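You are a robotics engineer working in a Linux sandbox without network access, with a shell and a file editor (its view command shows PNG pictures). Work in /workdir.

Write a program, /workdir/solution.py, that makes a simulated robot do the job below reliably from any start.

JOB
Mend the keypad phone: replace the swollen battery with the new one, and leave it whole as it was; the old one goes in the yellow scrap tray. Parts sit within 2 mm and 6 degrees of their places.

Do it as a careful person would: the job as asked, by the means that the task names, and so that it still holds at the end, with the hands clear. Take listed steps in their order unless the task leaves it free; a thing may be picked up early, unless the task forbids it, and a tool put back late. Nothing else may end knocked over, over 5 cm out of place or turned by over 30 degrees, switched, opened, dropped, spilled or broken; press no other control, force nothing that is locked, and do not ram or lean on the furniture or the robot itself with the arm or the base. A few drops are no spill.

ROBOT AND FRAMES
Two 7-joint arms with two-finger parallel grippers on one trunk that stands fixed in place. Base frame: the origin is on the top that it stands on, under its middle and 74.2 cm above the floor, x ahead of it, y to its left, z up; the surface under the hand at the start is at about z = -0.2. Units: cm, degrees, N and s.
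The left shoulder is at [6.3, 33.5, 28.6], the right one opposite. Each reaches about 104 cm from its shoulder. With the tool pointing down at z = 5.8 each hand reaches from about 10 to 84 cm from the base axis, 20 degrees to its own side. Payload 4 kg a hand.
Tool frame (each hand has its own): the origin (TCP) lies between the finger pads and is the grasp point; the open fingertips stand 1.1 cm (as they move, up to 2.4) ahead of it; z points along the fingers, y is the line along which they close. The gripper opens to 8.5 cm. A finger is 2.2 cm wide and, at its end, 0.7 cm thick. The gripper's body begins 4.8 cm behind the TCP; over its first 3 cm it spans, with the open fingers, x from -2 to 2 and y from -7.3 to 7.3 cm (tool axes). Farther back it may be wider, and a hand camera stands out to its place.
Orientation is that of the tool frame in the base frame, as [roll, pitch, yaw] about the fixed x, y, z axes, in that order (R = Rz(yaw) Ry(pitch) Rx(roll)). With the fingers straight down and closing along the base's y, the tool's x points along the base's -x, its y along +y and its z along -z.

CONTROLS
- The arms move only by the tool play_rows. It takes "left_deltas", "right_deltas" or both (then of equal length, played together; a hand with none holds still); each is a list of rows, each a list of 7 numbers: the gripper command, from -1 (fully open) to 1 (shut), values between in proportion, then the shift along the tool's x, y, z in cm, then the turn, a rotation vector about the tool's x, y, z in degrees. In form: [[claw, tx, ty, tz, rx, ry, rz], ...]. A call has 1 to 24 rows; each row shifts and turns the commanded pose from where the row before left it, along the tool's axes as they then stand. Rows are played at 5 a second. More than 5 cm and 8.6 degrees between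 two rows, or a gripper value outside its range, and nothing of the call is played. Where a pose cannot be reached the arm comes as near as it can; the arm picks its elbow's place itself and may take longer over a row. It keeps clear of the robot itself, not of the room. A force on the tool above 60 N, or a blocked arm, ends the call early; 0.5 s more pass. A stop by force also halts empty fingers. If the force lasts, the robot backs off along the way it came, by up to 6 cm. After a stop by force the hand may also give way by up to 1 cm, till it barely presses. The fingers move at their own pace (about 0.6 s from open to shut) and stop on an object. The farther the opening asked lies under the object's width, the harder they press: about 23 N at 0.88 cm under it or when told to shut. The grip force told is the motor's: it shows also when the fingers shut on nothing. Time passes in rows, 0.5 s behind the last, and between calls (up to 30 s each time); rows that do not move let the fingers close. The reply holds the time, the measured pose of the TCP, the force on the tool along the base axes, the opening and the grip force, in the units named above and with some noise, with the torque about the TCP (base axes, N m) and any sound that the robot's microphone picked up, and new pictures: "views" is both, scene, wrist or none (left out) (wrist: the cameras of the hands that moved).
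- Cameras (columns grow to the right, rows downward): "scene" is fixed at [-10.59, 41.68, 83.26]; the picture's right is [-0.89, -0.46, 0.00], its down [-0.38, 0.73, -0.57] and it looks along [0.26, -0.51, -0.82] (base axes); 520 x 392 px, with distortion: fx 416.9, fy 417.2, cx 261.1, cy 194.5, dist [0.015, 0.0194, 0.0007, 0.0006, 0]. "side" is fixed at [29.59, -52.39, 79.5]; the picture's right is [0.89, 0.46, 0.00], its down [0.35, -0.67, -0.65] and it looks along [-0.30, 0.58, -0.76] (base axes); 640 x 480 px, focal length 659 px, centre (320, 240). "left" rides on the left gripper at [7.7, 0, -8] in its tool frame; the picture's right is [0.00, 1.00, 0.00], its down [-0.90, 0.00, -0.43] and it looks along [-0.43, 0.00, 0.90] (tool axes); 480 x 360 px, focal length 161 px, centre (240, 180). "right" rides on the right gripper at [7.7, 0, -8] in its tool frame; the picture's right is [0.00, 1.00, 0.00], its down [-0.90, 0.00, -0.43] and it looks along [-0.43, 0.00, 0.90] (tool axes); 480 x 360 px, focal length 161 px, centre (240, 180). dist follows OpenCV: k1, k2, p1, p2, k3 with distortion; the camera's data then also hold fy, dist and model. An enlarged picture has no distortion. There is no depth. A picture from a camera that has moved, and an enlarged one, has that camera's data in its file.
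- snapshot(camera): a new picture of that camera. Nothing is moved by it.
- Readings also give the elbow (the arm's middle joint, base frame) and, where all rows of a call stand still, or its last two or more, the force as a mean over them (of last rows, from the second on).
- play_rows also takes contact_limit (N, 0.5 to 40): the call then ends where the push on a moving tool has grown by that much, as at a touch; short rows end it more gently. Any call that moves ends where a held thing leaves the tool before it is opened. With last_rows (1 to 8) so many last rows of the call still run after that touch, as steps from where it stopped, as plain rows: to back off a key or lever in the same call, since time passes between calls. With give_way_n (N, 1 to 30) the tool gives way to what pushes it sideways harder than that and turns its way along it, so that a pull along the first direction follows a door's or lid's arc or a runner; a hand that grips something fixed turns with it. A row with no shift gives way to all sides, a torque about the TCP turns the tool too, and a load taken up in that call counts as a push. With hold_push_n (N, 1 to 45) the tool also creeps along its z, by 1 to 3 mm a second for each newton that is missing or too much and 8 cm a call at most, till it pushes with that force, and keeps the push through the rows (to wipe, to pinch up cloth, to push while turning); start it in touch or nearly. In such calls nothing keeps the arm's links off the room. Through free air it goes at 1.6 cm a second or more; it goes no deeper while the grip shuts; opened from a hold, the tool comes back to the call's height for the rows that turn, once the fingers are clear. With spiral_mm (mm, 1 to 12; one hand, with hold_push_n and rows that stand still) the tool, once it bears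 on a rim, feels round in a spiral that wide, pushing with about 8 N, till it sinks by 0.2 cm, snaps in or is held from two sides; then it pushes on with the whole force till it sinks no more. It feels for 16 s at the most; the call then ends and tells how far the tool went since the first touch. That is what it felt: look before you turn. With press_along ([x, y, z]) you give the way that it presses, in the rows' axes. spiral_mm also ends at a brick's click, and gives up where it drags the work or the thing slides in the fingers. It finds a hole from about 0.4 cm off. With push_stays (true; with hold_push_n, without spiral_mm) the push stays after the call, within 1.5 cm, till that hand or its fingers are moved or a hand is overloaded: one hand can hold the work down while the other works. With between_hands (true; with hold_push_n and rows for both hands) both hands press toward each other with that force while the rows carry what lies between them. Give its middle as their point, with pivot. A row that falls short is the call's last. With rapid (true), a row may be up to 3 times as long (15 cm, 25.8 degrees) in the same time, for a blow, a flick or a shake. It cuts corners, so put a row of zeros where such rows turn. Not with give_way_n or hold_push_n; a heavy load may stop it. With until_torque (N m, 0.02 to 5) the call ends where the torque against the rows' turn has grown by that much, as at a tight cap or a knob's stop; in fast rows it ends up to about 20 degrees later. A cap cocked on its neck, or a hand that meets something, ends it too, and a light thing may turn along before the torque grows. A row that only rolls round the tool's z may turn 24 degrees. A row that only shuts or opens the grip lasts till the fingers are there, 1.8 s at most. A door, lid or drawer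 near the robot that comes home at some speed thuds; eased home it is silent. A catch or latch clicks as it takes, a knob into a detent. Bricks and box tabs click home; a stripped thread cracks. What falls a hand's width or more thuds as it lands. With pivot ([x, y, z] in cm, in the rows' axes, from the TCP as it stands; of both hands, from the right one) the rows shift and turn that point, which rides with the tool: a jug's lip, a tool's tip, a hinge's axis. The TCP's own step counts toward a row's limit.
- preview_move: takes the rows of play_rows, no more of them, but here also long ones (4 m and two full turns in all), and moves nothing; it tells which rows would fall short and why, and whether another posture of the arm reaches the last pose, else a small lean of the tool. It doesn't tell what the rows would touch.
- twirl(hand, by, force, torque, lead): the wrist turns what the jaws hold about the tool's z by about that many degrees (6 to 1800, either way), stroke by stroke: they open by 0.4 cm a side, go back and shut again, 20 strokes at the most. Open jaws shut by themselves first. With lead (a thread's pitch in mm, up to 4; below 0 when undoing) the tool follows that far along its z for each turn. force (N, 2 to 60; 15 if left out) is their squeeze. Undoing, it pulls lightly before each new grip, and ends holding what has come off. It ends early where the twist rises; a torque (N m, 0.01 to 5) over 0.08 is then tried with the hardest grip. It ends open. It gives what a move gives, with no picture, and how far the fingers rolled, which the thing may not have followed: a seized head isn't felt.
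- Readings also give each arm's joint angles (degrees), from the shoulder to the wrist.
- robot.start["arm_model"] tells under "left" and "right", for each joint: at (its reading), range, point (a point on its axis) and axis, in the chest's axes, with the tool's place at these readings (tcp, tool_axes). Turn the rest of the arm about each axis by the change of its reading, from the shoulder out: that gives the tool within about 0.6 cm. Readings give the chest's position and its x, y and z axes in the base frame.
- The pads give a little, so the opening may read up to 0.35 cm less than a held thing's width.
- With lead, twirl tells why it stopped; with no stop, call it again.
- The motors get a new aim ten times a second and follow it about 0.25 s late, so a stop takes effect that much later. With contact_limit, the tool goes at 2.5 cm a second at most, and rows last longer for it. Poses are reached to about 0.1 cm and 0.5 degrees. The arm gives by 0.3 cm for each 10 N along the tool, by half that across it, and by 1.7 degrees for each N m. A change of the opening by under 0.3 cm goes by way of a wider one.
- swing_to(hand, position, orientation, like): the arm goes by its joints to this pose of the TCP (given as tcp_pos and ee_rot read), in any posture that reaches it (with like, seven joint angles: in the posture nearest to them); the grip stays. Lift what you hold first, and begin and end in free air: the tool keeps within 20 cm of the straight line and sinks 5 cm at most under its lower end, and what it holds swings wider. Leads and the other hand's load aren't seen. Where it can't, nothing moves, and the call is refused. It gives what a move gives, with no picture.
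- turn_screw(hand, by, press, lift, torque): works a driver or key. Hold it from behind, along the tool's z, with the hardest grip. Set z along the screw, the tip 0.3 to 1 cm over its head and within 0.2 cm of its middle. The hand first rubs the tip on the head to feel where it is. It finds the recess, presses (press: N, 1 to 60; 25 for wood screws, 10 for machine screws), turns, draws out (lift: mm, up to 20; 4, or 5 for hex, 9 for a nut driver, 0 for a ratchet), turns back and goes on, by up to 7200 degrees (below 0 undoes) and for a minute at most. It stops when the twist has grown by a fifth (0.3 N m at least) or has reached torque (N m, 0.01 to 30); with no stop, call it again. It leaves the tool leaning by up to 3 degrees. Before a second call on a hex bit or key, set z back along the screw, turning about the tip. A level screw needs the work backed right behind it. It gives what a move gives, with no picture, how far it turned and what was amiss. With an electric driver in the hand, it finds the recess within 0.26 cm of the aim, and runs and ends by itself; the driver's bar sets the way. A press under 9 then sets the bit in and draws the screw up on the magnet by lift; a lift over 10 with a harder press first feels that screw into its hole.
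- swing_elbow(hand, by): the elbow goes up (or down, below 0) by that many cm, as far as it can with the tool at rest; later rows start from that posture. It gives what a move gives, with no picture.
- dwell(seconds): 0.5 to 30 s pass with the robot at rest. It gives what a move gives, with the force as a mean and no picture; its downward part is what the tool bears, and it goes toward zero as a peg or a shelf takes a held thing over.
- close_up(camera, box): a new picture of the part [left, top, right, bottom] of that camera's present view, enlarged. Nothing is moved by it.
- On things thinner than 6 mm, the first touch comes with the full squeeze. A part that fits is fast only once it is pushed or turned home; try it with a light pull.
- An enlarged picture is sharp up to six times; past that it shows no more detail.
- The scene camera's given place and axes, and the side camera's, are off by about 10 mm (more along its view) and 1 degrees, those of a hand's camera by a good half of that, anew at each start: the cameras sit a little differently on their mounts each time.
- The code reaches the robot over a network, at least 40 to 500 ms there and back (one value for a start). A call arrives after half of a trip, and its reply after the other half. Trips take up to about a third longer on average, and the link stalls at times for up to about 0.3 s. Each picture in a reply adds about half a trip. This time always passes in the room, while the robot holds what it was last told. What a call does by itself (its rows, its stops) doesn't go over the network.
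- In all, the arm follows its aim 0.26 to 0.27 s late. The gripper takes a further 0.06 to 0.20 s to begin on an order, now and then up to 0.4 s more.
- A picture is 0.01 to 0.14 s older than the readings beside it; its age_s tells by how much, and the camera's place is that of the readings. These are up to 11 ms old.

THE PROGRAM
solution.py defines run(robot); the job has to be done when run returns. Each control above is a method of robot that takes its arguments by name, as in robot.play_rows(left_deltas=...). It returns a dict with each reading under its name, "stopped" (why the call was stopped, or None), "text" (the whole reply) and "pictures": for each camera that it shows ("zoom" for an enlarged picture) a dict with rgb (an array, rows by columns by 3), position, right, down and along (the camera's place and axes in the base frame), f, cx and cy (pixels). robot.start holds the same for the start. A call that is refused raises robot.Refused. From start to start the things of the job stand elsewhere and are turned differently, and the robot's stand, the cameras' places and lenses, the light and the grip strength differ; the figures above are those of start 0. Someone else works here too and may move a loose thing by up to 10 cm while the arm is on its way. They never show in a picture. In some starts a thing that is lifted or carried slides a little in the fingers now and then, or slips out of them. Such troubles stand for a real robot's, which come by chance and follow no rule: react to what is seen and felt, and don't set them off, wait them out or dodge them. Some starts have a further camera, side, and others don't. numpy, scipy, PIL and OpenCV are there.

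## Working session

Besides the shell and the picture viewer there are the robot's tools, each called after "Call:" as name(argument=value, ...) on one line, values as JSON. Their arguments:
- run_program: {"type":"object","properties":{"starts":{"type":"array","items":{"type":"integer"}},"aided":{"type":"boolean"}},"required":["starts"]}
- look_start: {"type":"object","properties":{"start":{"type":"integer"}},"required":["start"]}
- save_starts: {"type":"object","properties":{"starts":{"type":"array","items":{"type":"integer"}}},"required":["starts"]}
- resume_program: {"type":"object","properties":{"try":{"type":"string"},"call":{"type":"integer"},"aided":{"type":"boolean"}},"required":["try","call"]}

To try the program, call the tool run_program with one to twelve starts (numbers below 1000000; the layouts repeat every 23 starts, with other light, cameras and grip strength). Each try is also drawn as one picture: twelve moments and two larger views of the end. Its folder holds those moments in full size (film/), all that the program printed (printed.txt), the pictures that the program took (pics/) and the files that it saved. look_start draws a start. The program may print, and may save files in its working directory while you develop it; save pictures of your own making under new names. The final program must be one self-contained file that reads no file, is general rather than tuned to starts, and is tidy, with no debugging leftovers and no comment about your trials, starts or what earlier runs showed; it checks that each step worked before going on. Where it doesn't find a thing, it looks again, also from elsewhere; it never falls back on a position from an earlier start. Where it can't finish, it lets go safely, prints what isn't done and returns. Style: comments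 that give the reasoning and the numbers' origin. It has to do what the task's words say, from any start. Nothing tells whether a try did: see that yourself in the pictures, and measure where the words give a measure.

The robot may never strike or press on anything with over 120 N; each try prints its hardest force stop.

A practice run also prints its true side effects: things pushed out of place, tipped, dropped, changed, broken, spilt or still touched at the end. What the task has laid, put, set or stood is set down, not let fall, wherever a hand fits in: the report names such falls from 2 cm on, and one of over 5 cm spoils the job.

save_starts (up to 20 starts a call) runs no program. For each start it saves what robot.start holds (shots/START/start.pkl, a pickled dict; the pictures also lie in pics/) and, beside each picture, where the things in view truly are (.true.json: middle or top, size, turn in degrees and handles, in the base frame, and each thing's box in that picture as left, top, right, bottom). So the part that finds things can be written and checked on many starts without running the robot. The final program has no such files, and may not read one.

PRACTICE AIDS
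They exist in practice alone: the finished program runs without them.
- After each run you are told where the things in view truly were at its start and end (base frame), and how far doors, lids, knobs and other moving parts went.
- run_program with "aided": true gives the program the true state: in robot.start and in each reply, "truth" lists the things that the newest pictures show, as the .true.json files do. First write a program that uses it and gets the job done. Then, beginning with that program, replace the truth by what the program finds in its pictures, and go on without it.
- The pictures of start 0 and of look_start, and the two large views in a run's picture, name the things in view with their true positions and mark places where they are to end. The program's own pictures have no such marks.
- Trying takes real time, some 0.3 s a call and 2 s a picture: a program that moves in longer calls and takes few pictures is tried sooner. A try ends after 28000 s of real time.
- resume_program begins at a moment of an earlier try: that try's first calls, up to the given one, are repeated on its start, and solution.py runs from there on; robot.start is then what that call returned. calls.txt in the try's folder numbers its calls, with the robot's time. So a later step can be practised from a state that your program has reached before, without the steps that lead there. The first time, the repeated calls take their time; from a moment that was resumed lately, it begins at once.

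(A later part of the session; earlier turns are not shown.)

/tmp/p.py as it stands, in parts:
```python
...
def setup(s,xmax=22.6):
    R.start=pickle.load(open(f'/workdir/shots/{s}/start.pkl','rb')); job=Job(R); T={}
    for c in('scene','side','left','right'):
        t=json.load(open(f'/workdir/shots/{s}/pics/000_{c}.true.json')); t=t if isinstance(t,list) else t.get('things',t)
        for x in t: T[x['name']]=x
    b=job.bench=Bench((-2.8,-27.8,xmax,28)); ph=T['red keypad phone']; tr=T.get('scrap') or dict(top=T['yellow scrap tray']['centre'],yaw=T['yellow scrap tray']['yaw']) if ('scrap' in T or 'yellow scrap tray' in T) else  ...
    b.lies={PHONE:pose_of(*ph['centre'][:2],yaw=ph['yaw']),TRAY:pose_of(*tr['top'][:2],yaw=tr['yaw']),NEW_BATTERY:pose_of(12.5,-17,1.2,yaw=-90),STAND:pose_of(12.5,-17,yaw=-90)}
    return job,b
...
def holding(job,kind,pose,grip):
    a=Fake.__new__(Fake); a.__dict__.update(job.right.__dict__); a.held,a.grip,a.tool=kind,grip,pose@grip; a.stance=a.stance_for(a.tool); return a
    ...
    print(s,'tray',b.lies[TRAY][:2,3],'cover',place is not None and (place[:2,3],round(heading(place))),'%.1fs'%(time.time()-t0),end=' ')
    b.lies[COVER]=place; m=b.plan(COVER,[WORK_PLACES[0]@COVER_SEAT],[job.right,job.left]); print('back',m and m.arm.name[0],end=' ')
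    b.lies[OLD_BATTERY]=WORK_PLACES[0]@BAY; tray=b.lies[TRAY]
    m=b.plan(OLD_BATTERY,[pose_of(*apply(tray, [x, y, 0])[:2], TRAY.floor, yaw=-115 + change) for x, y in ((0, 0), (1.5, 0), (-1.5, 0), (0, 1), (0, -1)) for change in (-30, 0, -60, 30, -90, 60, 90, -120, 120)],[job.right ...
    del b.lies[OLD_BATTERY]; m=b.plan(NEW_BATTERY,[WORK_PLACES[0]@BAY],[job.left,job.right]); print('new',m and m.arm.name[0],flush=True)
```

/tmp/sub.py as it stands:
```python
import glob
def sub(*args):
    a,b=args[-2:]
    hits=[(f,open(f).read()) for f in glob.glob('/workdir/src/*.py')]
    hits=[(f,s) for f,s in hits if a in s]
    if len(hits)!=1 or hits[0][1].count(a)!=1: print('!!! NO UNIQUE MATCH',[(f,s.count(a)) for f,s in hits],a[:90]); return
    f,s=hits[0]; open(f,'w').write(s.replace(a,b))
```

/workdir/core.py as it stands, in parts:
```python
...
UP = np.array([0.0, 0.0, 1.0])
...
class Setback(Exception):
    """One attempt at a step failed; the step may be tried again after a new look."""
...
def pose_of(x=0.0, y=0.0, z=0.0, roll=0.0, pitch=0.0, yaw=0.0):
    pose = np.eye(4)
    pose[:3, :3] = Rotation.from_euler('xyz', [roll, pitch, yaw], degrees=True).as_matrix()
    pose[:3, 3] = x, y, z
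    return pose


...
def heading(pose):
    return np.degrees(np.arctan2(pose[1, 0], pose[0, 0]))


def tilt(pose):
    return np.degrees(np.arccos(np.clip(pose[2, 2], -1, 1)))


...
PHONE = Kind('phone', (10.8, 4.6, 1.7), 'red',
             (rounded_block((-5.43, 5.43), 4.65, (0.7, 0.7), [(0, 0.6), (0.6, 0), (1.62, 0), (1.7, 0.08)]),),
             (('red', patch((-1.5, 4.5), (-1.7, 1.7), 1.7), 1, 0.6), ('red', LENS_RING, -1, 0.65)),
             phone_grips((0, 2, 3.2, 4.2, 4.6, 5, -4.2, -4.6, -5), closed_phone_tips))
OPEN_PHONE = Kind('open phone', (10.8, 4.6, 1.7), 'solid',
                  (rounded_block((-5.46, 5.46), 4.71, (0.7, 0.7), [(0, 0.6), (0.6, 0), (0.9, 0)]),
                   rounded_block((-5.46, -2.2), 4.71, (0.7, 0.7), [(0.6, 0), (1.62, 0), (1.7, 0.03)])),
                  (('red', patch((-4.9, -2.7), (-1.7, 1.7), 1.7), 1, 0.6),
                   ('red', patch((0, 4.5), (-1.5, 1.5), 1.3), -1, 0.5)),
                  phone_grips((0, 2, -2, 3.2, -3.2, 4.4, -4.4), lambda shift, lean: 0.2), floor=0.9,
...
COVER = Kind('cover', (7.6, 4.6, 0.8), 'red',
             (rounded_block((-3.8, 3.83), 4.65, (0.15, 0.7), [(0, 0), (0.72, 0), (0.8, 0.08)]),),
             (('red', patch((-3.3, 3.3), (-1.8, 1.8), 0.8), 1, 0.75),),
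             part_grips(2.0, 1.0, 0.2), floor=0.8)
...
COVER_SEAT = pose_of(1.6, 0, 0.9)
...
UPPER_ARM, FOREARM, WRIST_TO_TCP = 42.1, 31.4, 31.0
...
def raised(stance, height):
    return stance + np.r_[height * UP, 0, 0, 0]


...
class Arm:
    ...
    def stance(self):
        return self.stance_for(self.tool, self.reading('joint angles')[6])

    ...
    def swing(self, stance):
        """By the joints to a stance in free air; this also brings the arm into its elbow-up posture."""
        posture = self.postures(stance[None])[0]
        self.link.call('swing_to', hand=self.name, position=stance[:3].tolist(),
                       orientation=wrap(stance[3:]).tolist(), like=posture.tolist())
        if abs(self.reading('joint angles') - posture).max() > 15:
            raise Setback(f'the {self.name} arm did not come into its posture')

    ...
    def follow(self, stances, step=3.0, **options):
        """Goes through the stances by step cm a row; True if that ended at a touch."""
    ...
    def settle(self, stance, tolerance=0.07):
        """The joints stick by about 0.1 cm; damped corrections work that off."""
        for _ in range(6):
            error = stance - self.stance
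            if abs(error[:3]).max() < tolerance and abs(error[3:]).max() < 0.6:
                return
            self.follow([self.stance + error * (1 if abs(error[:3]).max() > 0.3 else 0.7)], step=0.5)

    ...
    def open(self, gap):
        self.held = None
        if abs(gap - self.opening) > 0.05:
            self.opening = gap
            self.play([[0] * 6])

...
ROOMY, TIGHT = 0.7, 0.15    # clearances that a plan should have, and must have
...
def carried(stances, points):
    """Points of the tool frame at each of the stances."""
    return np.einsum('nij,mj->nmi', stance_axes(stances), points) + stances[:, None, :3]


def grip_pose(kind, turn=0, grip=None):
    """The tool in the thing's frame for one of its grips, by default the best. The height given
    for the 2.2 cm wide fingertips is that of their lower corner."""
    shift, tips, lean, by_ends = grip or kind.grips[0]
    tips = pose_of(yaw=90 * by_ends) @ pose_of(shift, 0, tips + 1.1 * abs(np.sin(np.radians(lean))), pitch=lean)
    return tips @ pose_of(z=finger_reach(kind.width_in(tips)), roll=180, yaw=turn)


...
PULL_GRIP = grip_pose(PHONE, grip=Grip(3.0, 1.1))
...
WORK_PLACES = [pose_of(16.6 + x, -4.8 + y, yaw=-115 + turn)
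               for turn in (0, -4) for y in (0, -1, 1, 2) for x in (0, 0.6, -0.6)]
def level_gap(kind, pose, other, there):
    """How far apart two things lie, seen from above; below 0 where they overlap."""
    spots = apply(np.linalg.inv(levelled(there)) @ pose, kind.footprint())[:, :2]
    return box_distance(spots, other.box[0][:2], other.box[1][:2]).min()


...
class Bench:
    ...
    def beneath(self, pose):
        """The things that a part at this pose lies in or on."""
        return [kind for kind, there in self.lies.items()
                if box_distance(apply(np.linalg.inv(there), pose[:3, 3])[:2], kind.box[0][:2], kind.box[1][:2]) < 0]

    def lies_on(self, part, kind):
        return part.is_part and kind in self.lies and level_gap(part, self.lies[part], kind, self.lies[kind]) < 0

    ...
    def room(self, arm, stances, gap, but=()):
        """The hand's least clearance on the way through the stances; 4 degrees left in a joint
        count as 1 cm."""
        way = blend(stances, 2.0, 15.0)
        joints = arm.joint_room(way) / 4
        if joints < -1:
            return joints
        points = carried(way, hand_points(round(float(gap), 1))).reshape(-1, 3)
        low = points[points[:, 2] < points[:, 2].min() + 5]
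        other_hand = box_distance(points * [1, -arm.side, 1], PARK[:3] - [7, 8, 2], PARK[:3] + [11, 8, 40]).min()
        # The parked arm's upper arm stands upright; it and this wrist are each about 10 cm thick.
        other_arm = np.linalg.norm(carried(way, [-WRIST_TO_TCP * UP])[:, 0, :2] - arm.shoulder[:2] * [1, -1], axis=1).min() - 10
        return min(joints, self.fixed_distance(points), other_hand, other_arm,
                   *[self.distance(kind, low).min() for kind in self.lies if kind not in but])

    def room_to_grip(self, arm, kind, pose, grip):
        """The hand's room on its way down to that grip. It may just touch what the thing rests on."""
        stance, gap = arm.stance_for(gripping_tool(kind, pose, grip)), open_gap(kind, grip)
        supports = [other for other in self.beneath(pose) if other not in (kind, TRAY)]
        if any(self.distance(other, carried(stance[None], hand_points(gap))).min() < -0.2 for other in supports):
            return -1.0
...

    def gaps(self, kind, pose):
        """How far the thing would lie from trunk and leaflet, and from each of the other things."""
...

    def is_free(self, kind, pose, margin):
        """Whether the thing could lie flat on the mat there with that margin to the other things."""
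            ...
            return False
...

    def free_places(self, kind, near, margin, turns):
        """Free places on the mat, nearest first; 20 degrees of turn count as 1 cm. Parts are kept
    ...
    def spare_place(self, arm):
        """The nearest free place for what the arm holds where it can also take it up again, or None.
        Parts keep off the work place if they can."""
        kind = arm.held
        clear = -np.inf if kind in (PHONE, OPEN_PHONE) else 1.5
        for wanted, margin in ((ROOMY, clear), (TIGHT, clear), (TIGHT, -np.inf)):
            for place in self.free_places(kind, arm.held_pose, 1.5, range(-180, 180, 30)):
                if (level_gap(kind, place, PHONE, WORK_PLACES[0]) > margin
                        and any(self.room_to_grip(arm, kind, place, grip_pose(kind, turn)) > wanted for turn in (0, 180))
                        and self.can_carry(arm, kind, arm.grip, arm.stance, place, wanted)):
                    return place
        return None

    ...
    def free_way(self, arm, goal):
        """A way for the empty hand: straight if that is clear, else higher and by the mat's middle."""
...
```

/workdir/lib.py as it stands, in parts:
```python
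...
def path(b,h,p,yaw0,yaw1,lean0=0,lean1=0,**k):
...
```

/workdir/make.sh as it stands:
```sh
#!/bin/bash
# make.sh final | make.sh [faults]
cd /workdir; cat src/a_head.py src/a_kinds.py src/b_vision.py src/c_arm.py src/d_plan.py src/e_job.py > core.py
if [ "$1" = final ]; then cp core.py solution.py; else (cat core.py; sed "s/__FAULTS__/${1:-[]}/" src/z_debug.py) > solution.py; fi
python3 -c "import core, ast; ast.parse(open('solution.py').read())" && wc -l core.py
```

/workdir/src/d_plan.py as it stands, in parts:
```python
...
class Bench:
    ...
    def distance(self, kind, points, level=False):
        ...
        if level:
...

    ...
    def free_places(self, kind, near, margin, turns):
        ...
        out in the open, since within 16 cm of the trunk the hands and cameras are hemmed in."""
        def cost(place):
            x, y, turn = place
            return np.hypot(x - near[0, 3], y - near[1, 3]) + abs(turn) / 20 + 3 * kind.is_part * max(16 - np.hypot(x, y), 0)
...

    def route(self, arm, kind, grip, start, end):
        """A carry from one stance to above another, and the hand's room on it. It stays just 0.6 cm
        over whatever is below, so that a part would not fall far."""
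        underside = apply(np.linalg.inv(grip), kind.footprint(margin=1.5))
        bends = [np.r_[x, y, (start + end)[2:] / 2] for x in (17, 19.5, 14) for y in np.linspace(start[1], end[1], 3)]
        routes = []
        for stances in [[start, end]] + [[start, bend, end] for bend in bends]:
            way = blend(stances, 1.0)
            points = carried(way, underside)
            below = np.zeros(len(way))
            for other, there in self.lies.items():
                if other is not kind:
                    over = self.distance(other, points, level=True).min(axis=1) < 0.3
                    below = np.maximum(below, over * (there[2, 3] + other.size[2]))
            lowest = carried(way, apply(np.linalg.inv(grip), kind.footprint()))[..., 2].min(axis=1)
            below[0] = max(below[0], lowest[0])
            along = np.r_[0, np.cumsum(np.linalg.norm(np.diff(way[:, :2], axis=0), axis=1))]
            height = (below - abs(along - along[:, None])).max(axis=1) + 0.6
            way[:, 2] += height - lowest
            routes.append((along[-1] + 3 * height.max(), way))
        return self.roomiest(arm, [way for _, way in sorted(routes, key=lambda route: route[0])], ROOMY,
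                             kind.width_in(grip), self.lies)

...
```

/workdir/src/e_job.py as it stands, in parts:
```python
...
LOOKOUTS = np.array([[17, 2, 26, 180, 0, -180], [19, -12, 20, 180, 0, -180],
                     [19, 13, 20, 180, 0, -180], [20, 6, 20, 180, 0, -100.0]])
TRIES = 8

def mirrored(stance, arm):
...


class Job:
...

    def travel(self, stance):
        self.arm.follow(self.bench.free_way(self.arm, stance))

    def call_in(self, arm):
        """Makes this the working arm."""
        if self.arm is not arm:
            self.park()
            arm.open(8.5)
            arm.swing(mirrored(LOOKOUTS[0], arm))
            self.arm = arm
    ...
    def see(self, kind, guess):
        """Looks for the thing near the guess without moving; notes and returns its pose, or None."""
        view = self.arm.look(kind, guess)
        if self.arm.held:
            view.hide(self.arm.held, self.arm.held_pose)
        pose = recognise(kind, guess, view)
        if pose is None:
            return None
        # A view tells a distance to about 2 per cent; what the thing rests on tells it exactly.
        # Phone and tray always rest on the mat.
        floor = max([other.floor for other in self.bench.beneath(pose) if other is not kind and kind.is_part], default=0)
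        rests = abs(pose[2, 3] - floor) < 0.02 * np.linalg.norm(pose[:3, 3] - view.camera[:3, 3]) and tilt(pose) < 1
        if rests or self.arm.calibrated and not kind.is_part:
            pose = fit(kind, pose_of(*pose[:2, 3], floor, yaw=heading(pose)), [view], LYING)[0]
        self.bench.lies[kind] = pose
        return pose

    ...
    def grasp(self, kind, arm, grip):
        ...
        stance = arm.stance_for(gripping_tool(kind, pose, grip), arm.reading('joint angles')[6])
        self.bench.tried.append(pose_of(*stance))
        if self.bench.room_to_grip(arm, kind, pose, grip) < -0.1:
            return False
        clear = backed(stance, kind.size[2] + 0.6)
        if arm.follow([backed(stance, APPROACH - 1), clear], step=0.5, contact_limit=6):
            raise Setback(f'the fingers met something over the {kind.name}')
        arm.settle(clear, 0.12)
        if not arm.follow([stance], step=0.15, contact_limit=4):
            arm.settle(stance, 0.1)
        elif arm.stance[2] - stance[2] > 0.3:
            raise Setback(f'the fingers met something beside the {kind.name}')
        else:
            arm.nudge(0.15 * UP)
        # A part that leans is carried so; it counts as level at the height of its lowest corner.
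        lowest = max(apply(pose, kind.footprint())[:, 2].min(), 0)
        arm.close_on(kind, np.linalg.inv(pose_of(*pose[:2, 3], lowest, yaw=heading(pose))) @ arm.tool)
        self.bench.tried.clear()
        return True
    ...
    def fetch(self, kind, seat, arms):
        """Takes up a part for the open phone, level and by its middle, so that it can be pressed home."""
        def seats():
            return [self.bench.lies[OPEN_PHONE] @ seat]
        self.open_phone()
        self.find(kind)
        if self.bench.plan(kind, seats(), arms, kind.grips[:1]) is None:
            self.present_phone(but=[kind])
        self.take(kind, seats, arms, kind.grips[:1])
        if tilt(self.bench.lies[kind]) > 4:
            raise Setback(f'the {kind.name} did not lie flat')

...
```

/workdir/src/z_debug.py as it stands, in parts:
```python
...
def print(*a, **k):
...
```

```bash
cd /workdir; cat > /tmp/e7.py <<'EOF'
import sys; sys.path.insert(0,'/tmp')
from sub import sub
sub('''    def travel(self, stance):
        self.arm.follow(self.bench.free_way(self.arm, stance))
''','''    def travel(self, stance):
        """Moves the empty hand. If it gets stuck well above the things, it swings free by its joints."""
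        try:
            self.arm.follow(self.bench.free_way(self.arm, stance))
        except Setback:
            if self.arm.stance[2] > 12:
                self.arm.swing(mirrored(LOOKOUTS[0], self.arm))
            raise
''')
sub('''        # The parked arm's upper arm stands upright; it and this wrist are each about 10 cm thick.
        other_arm = np.linalg.norm(carried(way, [-WRIST_TO_TCP * UP])[:, 0, :2] - arm.shoulder[:2] * [1, -1], axis=1).min() - 10
''','''        # The parked arm's upper arm stands upright; it and this wrist are each about 12 cm thick.
        wrist = carried(way, [-WRIST_TO_TCP * UP])[:, 0, :2]
        other_arm = np.linalg.norm(wrist - arm.shoulder[:2] * [1, -1], axis=1).min() - 12
''')
sub('''    def lies_on(self, part, kind):''','''    def floor(self, kind, pose):
        """The height at which the thing would rest flat there. Phone and tray always lie on the mat."""
        return max([other.floor for other in self.beneath(pose) if other is not kind and kind.is_part], default=0)

    def rests_flat(self, kind):
        pose = self.lies[kind]
        return tilt(pose) < 1 and abs(pose[2, 3] - self.floor(kind, pose)) < 0.05

    def lies_on(self, part, kind):''')
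sub('''        # Phone and tray always rest on the mat.
        floor = max([other.floor for other in self.bench.beneath(pose) if other is not kind and kind.is_part], default=0)
''','''        floor = self.bench.floor(kind, pose)
''')
sub('''        if not arm.follow([stance], step=0.15, contact_limit=4):
            arm.settle(stance, 0.1)
''','''        # Where the height is in doubt, too deep is the better error, since the fingers feel it.
        aim = stance if self.bench.rests_flat(kind) else raised(stance, -0.2)
        if not arm.follow([aim], step=0.15, contact_limit=4):
            arm.settle(aim, 0.1)
''')
sub('''        if tilt(self.bench.lies[kind]) > 4:
            raise Setback(f'the {kind.name} did not lie flat')''','''        if not self.bench.rests_flat(kind):
            raise Setback(f'the {kind.name} did not lie flat')''')
sub("TRIES = 8","TRIES = 10")
sub('''        Parts keep off the work place if they can."""
        kind = arm.held
        clear = -np.inf if kind in (PHONE, OPEN_PHONE) else 1.5
        for wanted, margin in ((ROOMY, clear), (TIGHT, clear), (TIGHT, -np.inf)):
            for place in self.free_places(kind, arm.held_pose, 1.5, range(-180, 180, 30)):
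                if (level_gap(kind, place, PHONE, WORK_PLACES[0]) > margin
''','''        Parts leave a finger's room round the phone, and round the work place too if they can."""
        kind = arm.held
        phone = [pose for other, pose in self.lies.items() if other in (PHONE, OPEN_PHONE) and kind.is_part]
        both = phone + WORK_PLACES[:len(phone)]
        for wanted, shunned in ((ROOMY, both), (TIGHT, both), (TIGHT, phone)):
            for place in self.free_places(kind, arm.held_pose, 0.7, range(-180, 180, 30)):
                if (all(level_gap(kind, place, PHONE, pose) > 1.5 for pose in shunned)
''')
EOF
python3 /tmp/e7.py; ./make.sh; sed -i 's/m=b.plan(COVER,\[WORK_PLACES\[0\]@COVER_SEAT\],\[job.right,job.left\])/m=b.plan(COVER,[WORK_PLACES[0]@COVER_SEAT],[job.right,job.left],COVER.grips[:1])/; s/120, 120)\],\[job.right,job.left\])/120, 120)],[job.right,job.left],OLD_BATTERY.grips)/; s/\[WORK_PLACES\[0\]@BAY\],\[job.left,job.right\])/[WORK_PLACES[0]@BAY],[job.left,job.right],NEW_BATTERY.grips[:1])/' /tmp/p.py; (python3 /tmp/p.py 0 > /tmp/o0 &  python3 /tmp/p.py 1 > /tmp/o1; wait); sort -n /tmp/o0 /tmp/o1
```

```text
1529 core.py
0 tray [ 5.  14.7] cover (array([16.2,  7.2]), -115) 1.3s back r scrap ('r', -115) new l
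1 tray [10.1 16.2] cover (array([17.2,  7.2]), -115) 1.2s back r scrap ('r', -145) new l
2 tray [13.3 14. ] cover (array([ 2.2, 16.2]), -115) 8.9s back r scrap ('r', -145) new l
3 tray [ 9.6 18.7] cover (array([16.2,  7.2]), -115) 1.2s back r scrap ('r', -145) new l
4 tray [ 4.8 13.8] cover (array([16.2,  7.2]), -115) 0.7s back r scrap ('r', -145) new l
5 tray [ 4.8 14.5] cover (array([16.2,  7.2]), -115) 1.2s back r scrap ('r', -145) new l
6 tray [ 3.5 15.5] cover (array([16.2,  7.2]), -115) 0.7s back r scrap ('r', -145) new l
7 tray [ 2.7 14.1] cover (array([16.2,  7.2]), -115) 1.2s back r scrap ('r', -145) new l
8 tray [ 9.2 18.5] cover (array([16.2,  7.2]), -115) 0.8s back r scrap ('r', -145) new l
9 tray [ 8.6 13.8] cover (array([18.2, 14.2]), -175) 5.1s back r scrap ('r', -145) new l
10 tray [10.5 16.1] cover (array([18.2,  6.2]), -175) 1.2s back r scrap ('r', -145) new l
11 tray [10.1 14.7] cover (array([ 0.2, 19.2]), -85) 12.4s back r scrap ('r', -145) new l
12 tray [ 8.7 14.6] cover (array([18.2, 23.2]), -115) 9.9s back r scrap ('r', -145) new l
13 tray [ 9.2 14.7] cover (array([18.2, 20.2]), -115) 7.3s back r scrap ('r', -145) new l
14 tray [ 3.9 17.9] cover (array([16.2,  7.2]), -115) 1.1s back r scrap ('r', -145) new l
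15 tray [13.4 17.3] cover (array([16.2,  6.2]), -175) 1.0s back r scrap ('r', -145) new l
16 tray [13.5 13.3] cover (array([ 3.2, 16.2]), -115) 5.4s back r scrap ('r', -145) new l
17 tray [ 8.7 17.2] cover (array([16.2,  7.2]), -115) 0.7s back r scrap ('r', -145) new l
18 tray [ 6.8 17.1] cover (array([16.2,  7.2]), -115) 0.7s back r scrap ('r', -145) new l
19 tray [ 8.3 14.2] cover (array([18.2,  7.2]), -115) 0.7s back r scrap ('r', -145) new l
20 tray [ 8.5 19.1] cover (array([16.2,  7.2]), -115) 0.6s back r scrap ('r', -145) new l
21 tray [ 7.3 14.2] cover (array([16.2,  7.2]), -115) 0.7s back r scrap ('r', -145) new l
22 tray [ 7.6 15.3] cover (array([16.2,  7.2]), -115) 0.7s back r scrap ('r', -145) new l
```

```bash
cd /workdir; cat > /tmp/p5.py <<'EOF'
import sys; sys.path.insert(0,'/tmp')
from p import *
for s in map(int,sys.argv[1:]):
    job,b=setup(s)
    b.lies[OPEN_PHONE]=WORK_PLACES[0]; del b.lies[PHONE]; t0=time.time()
    arm=holding(job,COVER,WORK_PLACES[0]@COVER_SEAT,np.linalg.inv(COVER_SEAT)@PULL_GRIP); out=[]
    for x in np.arange(9,21,.5):
      for y in np.arange(1,12,.5):
        for yaw in range(-210,-80,15):
            pl=pose_of(x,y,yaw=yaw); g=level_gap(COVER,pl,PHONE,WORK_PLACES[0])
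            if g<1.1 or not b.is_free(COVER,pl,0.4): continue
            r=min(b.room_to_grip(arm,COVER,pl,grip_pose(COVER)),b.room_to_grip(arm,COVER,pl,arm.grip))
            out.append((round(r,2),x,y,yaw,round(g,1),round(b.gaps(COVER,pl)[1],1)))
    print(s,[tuple(map(float,o)) for o in sorted(out)[::-1][:3]],flush=True)
EOF
(python3 /tmp/p5.py 2 9 11 > /tmp/o0 &  python3 /tmp/p5.py 12 13 16 > /tmp/o1; wait); cat /tmp/o0 /tmp/o1
```

```text
2 [(-0.1, 18.5, 7.5, -120.0, 2.6, 0.5), (-0.16, 18.5, 6.0, -120.0, 1.2, 1.2), (-0.24, 19.0, 6.5, -105.0, 2.0, 0.5)]
9 [(2.28, 18.5, 9.5, -180.0, 6.1, 0.7), (2.25, 18.5, 9.0, -180.0, 5.6, 0.7), (2.21, 18.5, 8.5, -180.0, 5.1, 0.7)]
11 [(1.43, 18.5, 7.0, -180.0, 3.6, 0.5), (1.42, 18.0, 6.5, -195.0, 3.3, 0.4), (1.29, 18.5, 6.5, -180.0, 3.1, 0.6)]
12 [(2.65, 18.0, 8.0, -195.0, 4.7, 0.6), (2.38, 18.0, 7.5, -195.0, 4.2, 0.7), (2.34, 18.5, 8.0, -180.0, 4.6, 1.1)]
13 [(0.89, 17.5, 6.0, -210.0, 2.1, 0.6), (0.87, 17.0, 5.5, -210.0, 1.5, 0.8), (0.8, 18.5, 6.5, -120.0, 1.7, 1.9)]
16 [(-0.12, 12.0, 4.0, -180.0, 1.2, 0.5), (-0.6, 11.5, 4.0, -180.0, 1.6, 0.5), (-0.6, 11.5, 3.5, -180.0, 1.4, 1.0)]
```

```bash
cd /workdir; cat > /tmp/e8.py <<'EOF'
import sys; sys.path.insert(0,'/tmp')
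from sub import sub
import re
s=open('/workdir/src/d_plan.py').read()
a=s.index("        def cost(place):"); b=s.index("    def route(self")
s=s[:a]+'''        x0, y0, x1, y1 = self.mat
        places = np.array(list(itertools.product(np.arange(x0, x1, 0.5), np.arange(y0, y1, 1.0), turns)))
        for other in self.lies:
            if other is not kind:
                places = places[self.distance(other, places * [1, 1, 0], level=True) > margin + kind.size[1] / 2]
        x, y, turn = places.T
        cost = np.hypot(x - near[0, 3], y - near[1, 3]) + abs(turn) / 20 + 3 * kind.is_part * np.maximum(16 - np.hypot(x, y), 0)
        for x, y, turn in places[np.argsort(cost)]:
            pose = pose_of(x, y, yaw=heading(near) + turn)
            if self.is_free(kind, pose, margin):
                yield pose

'''+s[b:]
open('/workdir/src/d_plan.py','w').write(s)
sub("self.free_places(kind, arm.held_pose, 0.7, range","self.free_places(kind, arm.held_pose, 0.5, range")
EOF
python3 /tmp/e8.py; ./make.sh;  (python3 /tmp/p.py 0 > /tmp/o0 &  python3 /tmp/p.py 1 > /tmp/o1; wait); sort -n /tmp/o0 /tmp/o1 | grep -v "16.2,  7.2"
```

```text
1530 core.py
0 tray [ 5.  14.7] cover (array([15.7,  7.2]), -115) 0.8s back r scrap ('r', -115) new l
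1 tray [10.1 16.2] cover (array([16.7,  7.2]), -115) 0.7s back r scrap ('r', -145) new l
2 tray [13.3 14. ] cover (array([ 2.7, 16.2]), -115) 13.3s back r scrap ('r', -145) new l
3 tray [ 9.6 18.7] cover (array([15.7,  7.2]), -115) 0.5s back r scrap ('r', -145) new l
4 tray [ 4.8 13.8] cover (array([15.7,  7.2]), -115) 0.8s back r scrap ('r', -145) new l
5 tray [ 4.8 14.5] cover (array([15.7,  7.2]), -115) 0.7s back r scrap ('r', -145) new l
6 tray [ 3.5 15.5] cover (array([15.7,  7.2]), -115) 0.8s back r scrap ('r', -145) new l
7 tray [ 2.7 14.1] cover (array([15.7,  7.2]), -115) 0.7s back r scrap ('r', -145) new l
8 tray [ 9.2 18.5] cover (array([15.7,  7.2]), -115) 0.8s back r scrap ('r', -145) new l
9 tray [ 8.6 13.8] cover (array([18.2, 11.2]), -175) 5.2s back r scrap ('r', -145) new l
10 tray [10.5 16.1] cover (array([18.2,  6.2]), -175) 1.6s back r scrap ('r', -145) new l
11 tray [10.1 14.7] cover (array([ 0.2, 19.2]), -85) 21.6s back r scrap ('r', -145) new l
12 tray [ 8.7 14.6] cover (array([18.2,  6.2]), -175) 1.6s back r scrap ('r', -145) new l
13 tray [ 9.2 14.7] cover (array([17.7,  6.2]), 155) 2.4s back r scrap ('r', -145) new l
14 tray [ 3.9 17.9] cover (array([15.7,  7.2]), -115) 0.6s back r scrap ('r', -145) new l
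15 tray [13.4 17.3] cover (array([15.7,  6.2]), -175) 1.7s back r scrap ('r', -145) new l
16 tray [13.5 13.3] cover (array([ 3.2, 16.2]), -115) 12.3s back r scrap ('r', -145) new l
17 tray [ 8.7 17.2] cover (array([15.7,  7.2]), -115) 0.6s back r scrap ('r', -145) new l
18 tray [ 6.8 17.1] cover (array([15.7,  7.2]), -115) 0.7s back r scrap ('r', -145) new l
19 tray [ 8.3 14.2] cover (array([18.2,  7.2]), -115) 0.8s back r scrap ('r', -145) new l
20 tray [ 8.5 19.1] cover (array([15.7,  7.2]), -115) 0.8s back r scrap ('r', -145) new l
21 tray [ 7.3 14.2] cover (array([15.7,  7.2]), -115) 0.7s back r scrap ('r', -145) new l
22 tray [ 7.6 15.3] cover (array([15.7,  7.2]), -115) 0.7s back r scrap ('r', -145) new l
```

Call:
run_program(starts=[80,84,85,86,87,88,89,90,91,92,93,94], aided=true)

```text
start 80: the program ran to its end; ended at 411 s after 220 calls; force stops 0; side effects: none; picture: runs/040_start80/film.png
truly, at the start (base frame, cm): red keypad phone middle [14.9, -1.2, 0.9], turned -100.0 degrees; new battery middle [12.5, -17.0, 1.5], turned -90.0 degrees; battery cover middle [14.7, -2.8, 1.3], turned -100.0 degrees; scrap top [10.1, 14.7, 0.4], turned -100.0 degrees; enamel mug middle [37.0, -31.0, 3.8], turned -125.0 degrees; leaflet middle [34.4, 0.8, 13.1], turned -89.0 degrees; bench supply middle [12.9, -51.5, 6.6], turned -90.0 degrees; yellow scrap tray middle [10.1, 14.7, 1.5], turned -100.0 degrees
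truly, at the end (base frame, cm): red keypad phone middle [15.0, -1.1, 0.9], turned -100.0 degrees; new battery middle [14.8, -2.5, 1.2], turned -99.0 degrees; battery cover middle [14.8, -2.7, 1.3], turned -100.0 degrees; swollen battery middle [10.6, 13.1, 0.7], turned -115.0 degrees; scrap top [10.1, 14.7, 0.4], turned -100.0 degrees; enamel mug middle [37.0, -31.0, 3.8], turned -125.0 degrees; bench supply middle [12.9, -51.5, 6.6], turned -90.0 degrees; sticky notes middle [35.0, 48.0, 0.3], turned -73.0 degrees; yellow scrap tray middle [10.1, 14.7, 1.5], turned -100.0 degrees; leaflet middle [34.4, 0.8, 13.1], turned -89.0 degrees; back shell middle [4.2, 57.5, 1.4], turned -90.0 degrees; red plug middle [-5.5, -47.0, 0.3], turned 0.0 degrees
116 the swollen battery slipped out of the fingers
cpu 40 looks 70 elbow 28

start 84: the program ran to its end; ended at 433 s after 217 calls; force stops 0; side effects: none; picture: runs/040_start84/film.png
truly, at the start (base frame, cm): red keypad phone middle [17.1, 1.4, 0.9], turned -84.0 degrees; new battery middle [12.5, -17.0, 1.5], turned -90.0 degrees; battery cover middle [17.3, -0.2, 1.3], turned -84.0 degrees; scrap top [13.4, 17.3, 0.4], turned -80.0 degrees; leaflet middle [34.4, 1.1, 13.1], turned -89.0 degrees; enamel mug middle [37.0, -31.0, 3.8], turned -125.0 degrees; yellow scrap tray middle [13.4, 17.3, 1.5], turned -80.0 degrees
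truly, at the end (base frame, cm): red keypad phone middle [17.1, 1.3, 0.9], turned -84.0 degrees; new battery middle [17.3, -0.1, 1.2], turned -84.0 degrees; battery cover middle [17.2, -0.3, 1.3], turned -84.0 degrees; swollen battery middle [13.3, 17.5, 0.7], turned -145.0 degrees; scrap top [13.4, 17.3, 0.4], turned -80.0 degrees; enamel mug middle [37.0, -31.0, 3.8], turned -125.0 degrees; bench supply middle [12.9, -51.5, 6.6], turned -90.0 degrees; sticky notes middle [35.0, 48.0, 0.3], turned -73.0 degrees; yellow scrap tray middle [13.4, 17.3, 1.5], turned -80.0 degrees; leaflet middle [34.4, 1.1, 13.1], turned -89.0 degrees; back shell middle [4.2, 57.5, 1.4], turned -90.0 degrees; red plug middle [-5.5, -47.0, 0.3], turned 0.0 degrees
cpu 33 looks 66 elbow 28

start 85: the program ran to its end; ended at 466 s after 305 calls; force stops 0; side effects: none; picture: runs/040_start85/film.png
truly, at the start (base frame, cm): red keypad phone middle [15.2, -5.5, 0.9], turned -95.0 degrees; new battery middle [12.5, -17.0, 1.5], turned -90.0 degrees; battery cover middle [15.0, -7.1, 1.3], turned -95.0 degrees; scrap top [13.5, 13.3, 0.4], turned -87.0 degrees; enamel mug middle [37.0, -31.0, 3.8], turned -125.0 degrees; leaflet middle [33.6, 4.9, 13.1], turned -93.0 degrees; bench supply middle [12.9, -51.5, 6.6], turned -90.0 degrees; yellow scrap tray middle [13.5, 13.3, 1.5], turned -87.0 degrees
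truly, at the end (base frame, cm): red keypad phone middle [16.2, -2.4, 0.9], turned -121.0 degrees; new battery middle [12.5, -17.0, 1.5], turned -90.0 degrees; battery cover middle [3.5, 15.2, 0.4], turned -115.0 degrees; swollen battery middle [15.5, -3.7, 1.2], turned -121.0 degrees; scrap top [13.5, 13.3, 0.4], turned -87.0 degrees; enamel mug middle [37.0, -31.0, 3.8], turned -125.0 degrees; bench supply middle [12.9, -51.5, 6.6], turned -90.0 degrees; sticky notes middle [35.0, 48.0, 0.3], turned -73.0 degrees; leaflet middle [33.6, 4.9, 13.1], turned -93.0 degrees; yellow scrap tray middle [13.5, 13.3, 1.5], turned -87.0 degrees; back shell middle [4.2, 57.5, 1.4], turned -90.0 degrees; red plug middle [-5.5, -47.0, 0.3], turned 0.0 degrees
116 the swollen battery slipped out of the fingers
136 the fingers closed to 2.44 cm, not on the swollen battery
156 the fingers closed to 4.31 cm, not on the swollen battery
177 the fingers closed to 2.24 cm, not on the swollen battery
197 the fingers met something beside the swollen battery
218 the fingers closed to 4.27 cm, not on the swollen battery
237 the fingers closed to 2.4 cm, not on the swollen battery
257 the fingers closed to 4.32 cm, not on the swollen battery
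277 the fingers closed to 2.4 cm, not on the swollen battery
301 the fingers closed to 4.35 cm, not on the swollen battery
301 Giving up (GiveUp('10 attempts failed')). Not done: put the swollen battery in the tray; put the new battery in; put the cover on; put the phone back; clear the hands away
cpu 63 looks 124 elbow 28

start 86: the program ran to its end; ended at 441 s after 229 calls; force stops 0; side effects: none; picture: runs/040_start86/film.png
truly, at the start (base frame, cm): red keypad phone middle [12.5, 1.6, 0.9], turned -96.0 degrees; new battery middle [12.5, -17.0, 1.5], turned -90.0 degrees; battery cover middle [12.4, 0.0, 1.3], turned -96.0 degrees; scrap top [8.7, 17.2, 0.4], turned -72.0 degrees; leaflet middle [34.8, 2.4, 13.1], turned -89.0 degrees; yellow scrap tray middle [8.7, 17.2, 1.5], turned -72.0 degrees; enamel mug middle [37.0, -31.0, 3.8], turned -125.0 degrees; sticky notes middle [35.0, 48.0, 0.3], turned -73.0 degrees
truly, at the end (base frame, cm): red keypad phone middle [12.5, 1.6, 0.9], turned -96.0 degrees; new battery middle [12.3, 0.1, 1.2], turned -96.0 degrees; battery cover middle [12.3, 0.0, 1.3], turned -96.0 degrees; swollen battery middle [8.9, 17.3, 0.7], turned -145.0 degrees; scrap top [8.7, 17.2, 0.4], turned -72.0 degrees; enamel mug middle [37.0, -31.0, 3.8], turned -125.0 degrees; bench supply middle [12.9, -51.5, 6.6], turned -90.0 degrees; sticky notes middle [35.0, 48.0, 0.3], turned -73.0 degrees; yellow scrap tray middle [8.7, 17.2, 1.5], turned -72.0 degrees; leaflet middle [34.8, 2.4, 13.1], turned -89.0 degrees; back shell middle [4.2, 57.5, 1.4], turned -90.0 degrees; red plug middle [-5.5, -47.0, 0.3], turned 0.0 degrees
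cpu 33 looks 66 elbow 28

start 87: the program ran to its end; ended at 409 s after 231 calls; force stops 0; side effects: none; picture: runs/040_start87/film.png
truly, at the start (base frame, cm): red keypad phone middle [12.1, 1.7, 0.9], turned -117.0 degrees; new battery middle [12.5, -17.0, 1.5], turned -90.0 degrees; battery cover middle [11.3, 0.2, 1.3], turned -117.0 degrees; scrap top [6.8, 17.1, 0.4], turned -78.0 degrees; leaflet middle [34.4, -0.5, 13.1], turned -88.0 degrees; enamel mug middle [37.0, -31.0, 3.8], turned -125.0 degrees; yellow scrap tray middle [6.8, 17.1, 1.5], turned -78.0 degrees
truly, at the end (base frame, cm): red keypad phone middle [12.1, 1.6, 0.9], turned -117.0 degrees; new battery middle [11.4, 0.3, 1.2], turned -117.0 degrees; battery cover middle [11.4, 0.2, 1.3], turned -117.0 degrees; swollen battery middle [6.9, 17.3, 0.7], turned -145.0 degrees; scrap top [6.8, 17.1, 0.4], turned -78.0 degrees; enamel mug middle [37.0, -31.0, 3.8], turned -125.0 degrees; bench supply middle [12.9, -51.5, 6.6], turned -90.0 degrees; sticky notes middle [35.0, 48.0, 0.3], turned -73.0 degrees; yellow scrap tray middle [6.8, 17.1, 1.5], turned -78.0 degrees; leaflet middle [34.4, -0.5, 13.1], turned -88.0 degrees; back shell middle [4.2, 57.5, 1.4], turned -90.0 degrees; red plug middle [-5.5, -47.0, 0.3], turned 0.0 degrees
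cpu 35 looks 66 elbow 28

start 88: the program ran to its end; ended at 426 s after 224 calls; force stops 0; side effects: none; picture: runs/040_start88/film.png
truly, at the start (base frame, cm): red keypad phone middle [14.2, -2.7, 0.9], turned -111.0 degrees; new battery middle [12.5, -16.9, 1.5], turned -92.0 degrees; battery cover middle [13.6, -4.2, 1.3], turned -111.0 degrees; scrap top [8.3, 14.2, 0.4], turned -57.0 degrees; leaflet middle [34.1, 5.1, 13.1], turned -88.0 degrees; enamel mug middle [37.0, -31.0, 3.8], turned -125.0 degrees; bench supply middle [12.9, -51.5, 6.6], turned -90.0 degrees; yellow scrap tray middle [8.3, 14.2, 1.5], turned -57.0 degrees
truly, at the end (base frame, cm): red keypad phone middle [14.2, -2.5, 0.9], turned -112.0 degrees; new battery middle [13.6, -3.9, 1.2], turned -111.0 degrees; battery cover middle [13.6, -4.0, 1.3], turned -112.0 degrees; swollen battery middle [8.4, 14.6, 0.7], turned -145.0 degrees; scrap top [8.3, 14.2, 0.4], turned -57.0 degrees; enamel mug middle [37.0, -31.0, 3.8], turned -125.0 degrees; bench supply middle [12.9, -51.5, 6.6], turned -90.0 degrees; sticky notes middle [35.0, 48.0, 0.3], turned -73.0 degrees; leaflet middle [34.1, 5.1, 13.1], turned -88.0 degrees; yellow scrap tray middle [8.3, 14.2, 1.5], turned -57.0 degrees; red plug middle [-5.5, -47.0, 0.3], turned 0.0 degrees
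cpu 38 looks 66 elbow 28

start 89: the program ran to its end; ended at 410 s after 219 calls; force stops 0; side effects: none; picture: runs/040_start89/film.png
truly, at the start (base frame, cm): red keypad phone middle [15.2, 4.5, 0.9], turned -72.0 degrees; new battery middle [12.5, -17.0, 1.5], turned -90.0 degrees; battery cover middle [15.7, 3.0, 1.3], turned -72.0 degrees; scrap top [8.5, 19.1, 0.4], turned -93.0 degrees; leaflet middle [34.2, 8.2, 13.1], turned -89.0 degrees; enamel mug middle [37.0, -31.0, 3.8], turned -125.0 degrees; sticky notes middle [35.0, 48.0, 0.3], turned -73.0 degrees; yellow scrap tray middle [8.5, 19.1, 1.5], turned -93.0 degrees
truly, at the end (base frame, cm): red keypad phone middle [15.2, 4.5, 0.9], turned -72.0 degrees; new battery middle [15.7, 3.1, 1.2], turned -72.0 degrees; battery cover middle [15.7, 3.0, 1.3], turned -72.0 degrees; swollen battery middle [8.5, 19.1, 0.7], turned -145.0 degrees; scrap top [8.5, 19.1, 0.4], turned -93.0 degrees; enamel mug middle [37.0, -31.0, 3.8], turned -125.0 degrees; bench supply middle [12.9, -51.5, 6.6], turned -90.0 degrees; sticky notes middle [35.0, 48.0, 0.3], turned -73.0 degrees; leaflet middle [34.9, 8.0, 13.1], turned -89.0 degrees; yellow scrap tray middle [8.5, 19.1, 1.5], turned -93.0 degrees; back shell middle [4.2, 57.5, 1.4], turned -90.0 degrees; red plug middle [-5.5, -47.0, 0.3], turned 0.0 degrees
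cpu 33 looks 66 elbow 28

start 90: the program ran to its end; ended at 386 s after 220 calls; force stops 0; side effects: none; picture: runs/040_start90/film.png
truly, at the start (base frame, cm): red keypad phone middle [18.9, 2.3, 0.9], turned -86.0 degrees; new battery middle [12.5, -17.0, 1.5], turned -90.0 degrees; battery cover middle [19.0, 0.7, 1.3], turned -86.0 degrees; scrap top [7.3, 14.2, 0.4], turned -108.0 degrees; leaflet middle [34.7, 0.7, 13.1], turned -91.0 degrees; enamel mug middle [37.0, -31.0, 3.8], turned -125.0 degrees; yellow scrap tray middle [7.3, 14.2, 1.5], turned -108.0 degrees; sticky notes middle [35.0, 48.0, 0.3], turned -73.0 degrees
truly, at the end (base frame, cm): red keypad phone middle [19.0, 2.1, 0.9], turned -86.0 degrees; new battery middle [19.1, 0.6, 1.2], turned -86.0 degrees; battery cover middle [19.2, 0.5, 1.3], turned -86.0 degrees; swollen battery middle [7.3, 14.3, 0.7], turned -145.0 degrees; scrap top [7.3, 14.2, 0.4], turned -108.0 degrees; enamel mug middle [37.0, -31.0, 3.8], turned -125.0 degrees; bench supply middle [12.9, -51.5, 6.6], turned -90.0 degrees; sticky notes middle [35.0, 48.0, 0.3], turned -73.0 degrees; yellow scrap tray middle [7.3, 14.2, 1.5], turned -108.0 degrees; leaflet middle [34.7, 0.7, 13.1], turned -91.0 degrees; back shell middle [4.2, 57.5, 1.4], turned -90.0 degrees; red plug middle [-5.5, -47.0, 0.3], turned 0.0 degrees
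cpu 34 looks 66 elbow 28

start 91: the program ran to its end; ended at 435 s after 239 calls; force stops 0; side effects: none; picture: runs/040_start91/film.png
truly, at the start (base frame, cm): red keypad phone middle [19.2, -1.8, 0.9], turned -90.0 degrees; new battery middle [12.5, -17.0, 1.5], turned -90.0 degrees; battery cover middle [19.2, -3.4, 1.3], turned -90.0 degrees; scrap top [7.6, 15.3, 0.4], turned -113.0 degrees; enamel mug middle [37.0, -31.0, 3.8], turned -125.0 degrees; leaflet middle [34.3, 4.0, 13.1], turned -88.0 degrees; bench supply middle [12.9, -51.5, 6.6], turned -90.0 degrees; yellow scrap tray middle [7.6, 15.3, 1.5], turned -113.0 degrees
truly, at the end (base frame, cm): red keypad phone middle [19.2, -1.8, 0.9], turned -89.0 degrees; new battery middle [19.2, -3.4, 1.2], turned -90.0 degrees; battery cover middle [19.2, -3.4, 1.3], turned -90.0 degrees; swollen battery middle [7.6, 15.3, 0.7], turned -144.0 degrees; scrap top [7.6, 15.3, 0.4], turned -113.0 degrees; enamel mug middle [37.0, -31.0, 3.8], turned -125.0 degrees; bench supply middle [12.9, -51.5, 6.6], turned -90.0 degrees; sticky notes middle [35.0, 48.0, 0.3], turned -73.0 degrees; leaflet middle [34.3, 4.0, 13.1], turned -88.0 degrees; yellow scrap tray middle [7.6, 15.3, 1.5], turned -113.0 degrees; back shell middle [4.2, 57.5, 1.4], turned -90.0 degrees; red plug middle [-5.5, -47.0, 0.3], turned 0.0 degrees
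150 the new battery slipped out of the fingers
cpu 38 looks 73 elbow 28

start 92: the program ran to its end; ended at 428 s after 250 calls; force stops 0; side effects: none; picture: runs/040_start92/film.png
truly, at the start (base frame, cm): red keypad phone middle [12.1, -2.3, 0.9], turned -110.0 degrees; new battery middle [12.5, -17.0, 1.5], turned -90.0 degrees; battery cover middle [11.6, -3.8, 1.3], turned -110.0 degrees; scrap top [5.0, 14.7, 0.4], turned -126.0 degrees; leaflet middle [34.6, 0.4, 13.1], turned -92.0 degrees; enamel mug middle [37.0, -31.0, 3.8], turned -125.0 degrees; bench supply middle [12.9, -51.5, 6.6], turned -90.0 degrees
truly, at the end (base frame, cm): red keypad phone middle [12.2, -2.2, 0.9], turned -110.0 degrees; new battery middle [11.7, -3.6, 1.2], turned -110.0 degrees; battery cover middle [11.7, -3.7, 1.3], turned -110.0 degrees; swollen battery middle [5.1, 14.8, 0.7], turned -115.0 degrees; scrap top [5.0, 14.7, 0.4], turned -126.0 degrees; enamel mug middle [37.0, -31.0, 3.8], turned -125.0 degrees; bench supply middle [12.9, -51.5, 6.6], turned -90.0 degrees; sticky notes middle [35.0, 48.0, 0.3], turned -73.0 degrees; leaflet middle [34.6, 0.4, 13.1], turned -92.0 degrees; yellow scrap tray middle [5.0, 14.7, 1.5], turned -126.0 degrees; back shell middle [4.2, 57.5, 1.4], turned -90.0 degrees; red plug middle [-5.5, -47.0, 0.3], turned 0.0 degrees
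119 the swollen battery slipped out of the fingers
cpu 46 looks 75 elbow 28

start 93: the program ran to its end; ended at 538 s after 282 calls; force stops 0; side effects: none; picture: runs/040_start93/film.png
truly, at the start (base frame, cm): red keypad phone middle [13.4, 0.2, 0.9], turned -90.0 degrees; new battery middle [12.5, -17.0, 1.5], turned -90.0 degrees; battery cover middle [13.4, -1.4, 1.3], turned -90.0 degrees; scrap top [10.1, 16.2, 0.4], turned -61.0 degrees; leaflet middle [33.8, 3.9, 13.1], turned -90.0 degrees; enamel mug middle [37.0, -31.0, 3.8], turned -125.0 degrees; yellow scrap tray middle [10.1, 16.2, 1.5], turned -61.0 degrees
truly, at the end (base frame, cm): red keypad phone middle [13.5, 0.4, 0.9], turned -90.0 degrees; new battery middle [13.5, -1.1, 1.2], turned -91.0 degrees; battery cover middle [13.5, -1.2, 1.3], turned -90.0 degrees; swollen battery middle [10.1, 16.4, 0.7], turned -146.0 degrees; scrap top [10.1, 16.2, 0.4], turned -61.0 degrees; enamel mug middle [37.0, -31.0, 3.8], turned -125.0 degrees; bench supply middle [12.9, -51.5, 6.6], turned -90.0 degrees; sticky notes middle [35.0, 48.0, 0.3], turned -73.0 degrees; leaflet middle [33.8, 3.9, 13.1], turned -90.0 degrees; yellow scrap tray middle [10.1, 16.2, 1.5], turned -61.0 degrees; back shell middle [4.2, 57.5, 1.4], turned -90.0 degrees; red plug middle [-5.5, -47.0, 0.3], turned 0.0 degrees
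87 the cover slipped out of the fingers
175 the new battery slipped out of the fingers
193 the new battery slipped out of the fingers
cpu 58 looks 91 elbow 28

start 94: the program ran to its end; ended at 570 s after 307 calls; force stops 0; side effects: none; picture: runs/040_start94/film.png
truly, at the start (base frame, cm): red keypad phone middle [17.2, -2.8, 0.9], turned -110.0 degrees; new battery middle [12.5, -17.0, 1.5], turned -90.0 degrees; battery cover middle [16.7, -4.3, 1.3], turned -110.0 degrees; scrap top [13.3, 14.0, 0.4], turned -120.0 degrees; leaflet middle [34.1, 0.0, 13.1], turned -90.0 degrees; enamel mug middle [37.0, -31.0, 3.8], turned -125.0 degrees; yellow scrap tray middle [13.3, 14.0, 1.5], turned -120.0 degrees; bench supply middle [12.9, -51.5, 6.6], turned -90.0 degrees
truly, at the end (base frame, cm): red keypad phone middle [17.3, -2.8, 0.9], turned -110.0 degrees; new battery middle [16.8, -4.2, 1.2], turned -111.0 degrees; battery cover middle [16.8, -4.3, 1.3], turned -110.0 degrees; swollen battery middle [13.4, 12.7, 0.7], turned -159.0 degrees; scrap top [13.3, 14.0, 0.4], turned -120.0 degrees; enamel mug middle [37.0, -31.0, 3.8], turned -125.0 degrees; bench supply middle [12.9, -51.5, 6.6], turned -90.0 degrees; sticky notes middle [35.0, 48.0, 0.3], turned -73.0 degrees; yellow scrap tray middle [13.3, 14.0, 1.5], turned -120.0 degrees; leaflet middle [34.1, 0.0, 13.1], turned -90.0 degrees; back shell middle [4.2, 57.5, 1.4], turned -90.0 degrees; red plug middle [-5.5, -47.0, 0.3], turned 0.0 degrees
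117 the swollen battery slipped out of the fingers
177 the cover did not lie flat
202 the cover did not lie flat
227 the fingers closed to 3.65 cm, not on the cover
cpu 67 looks 107 elbow 28
```

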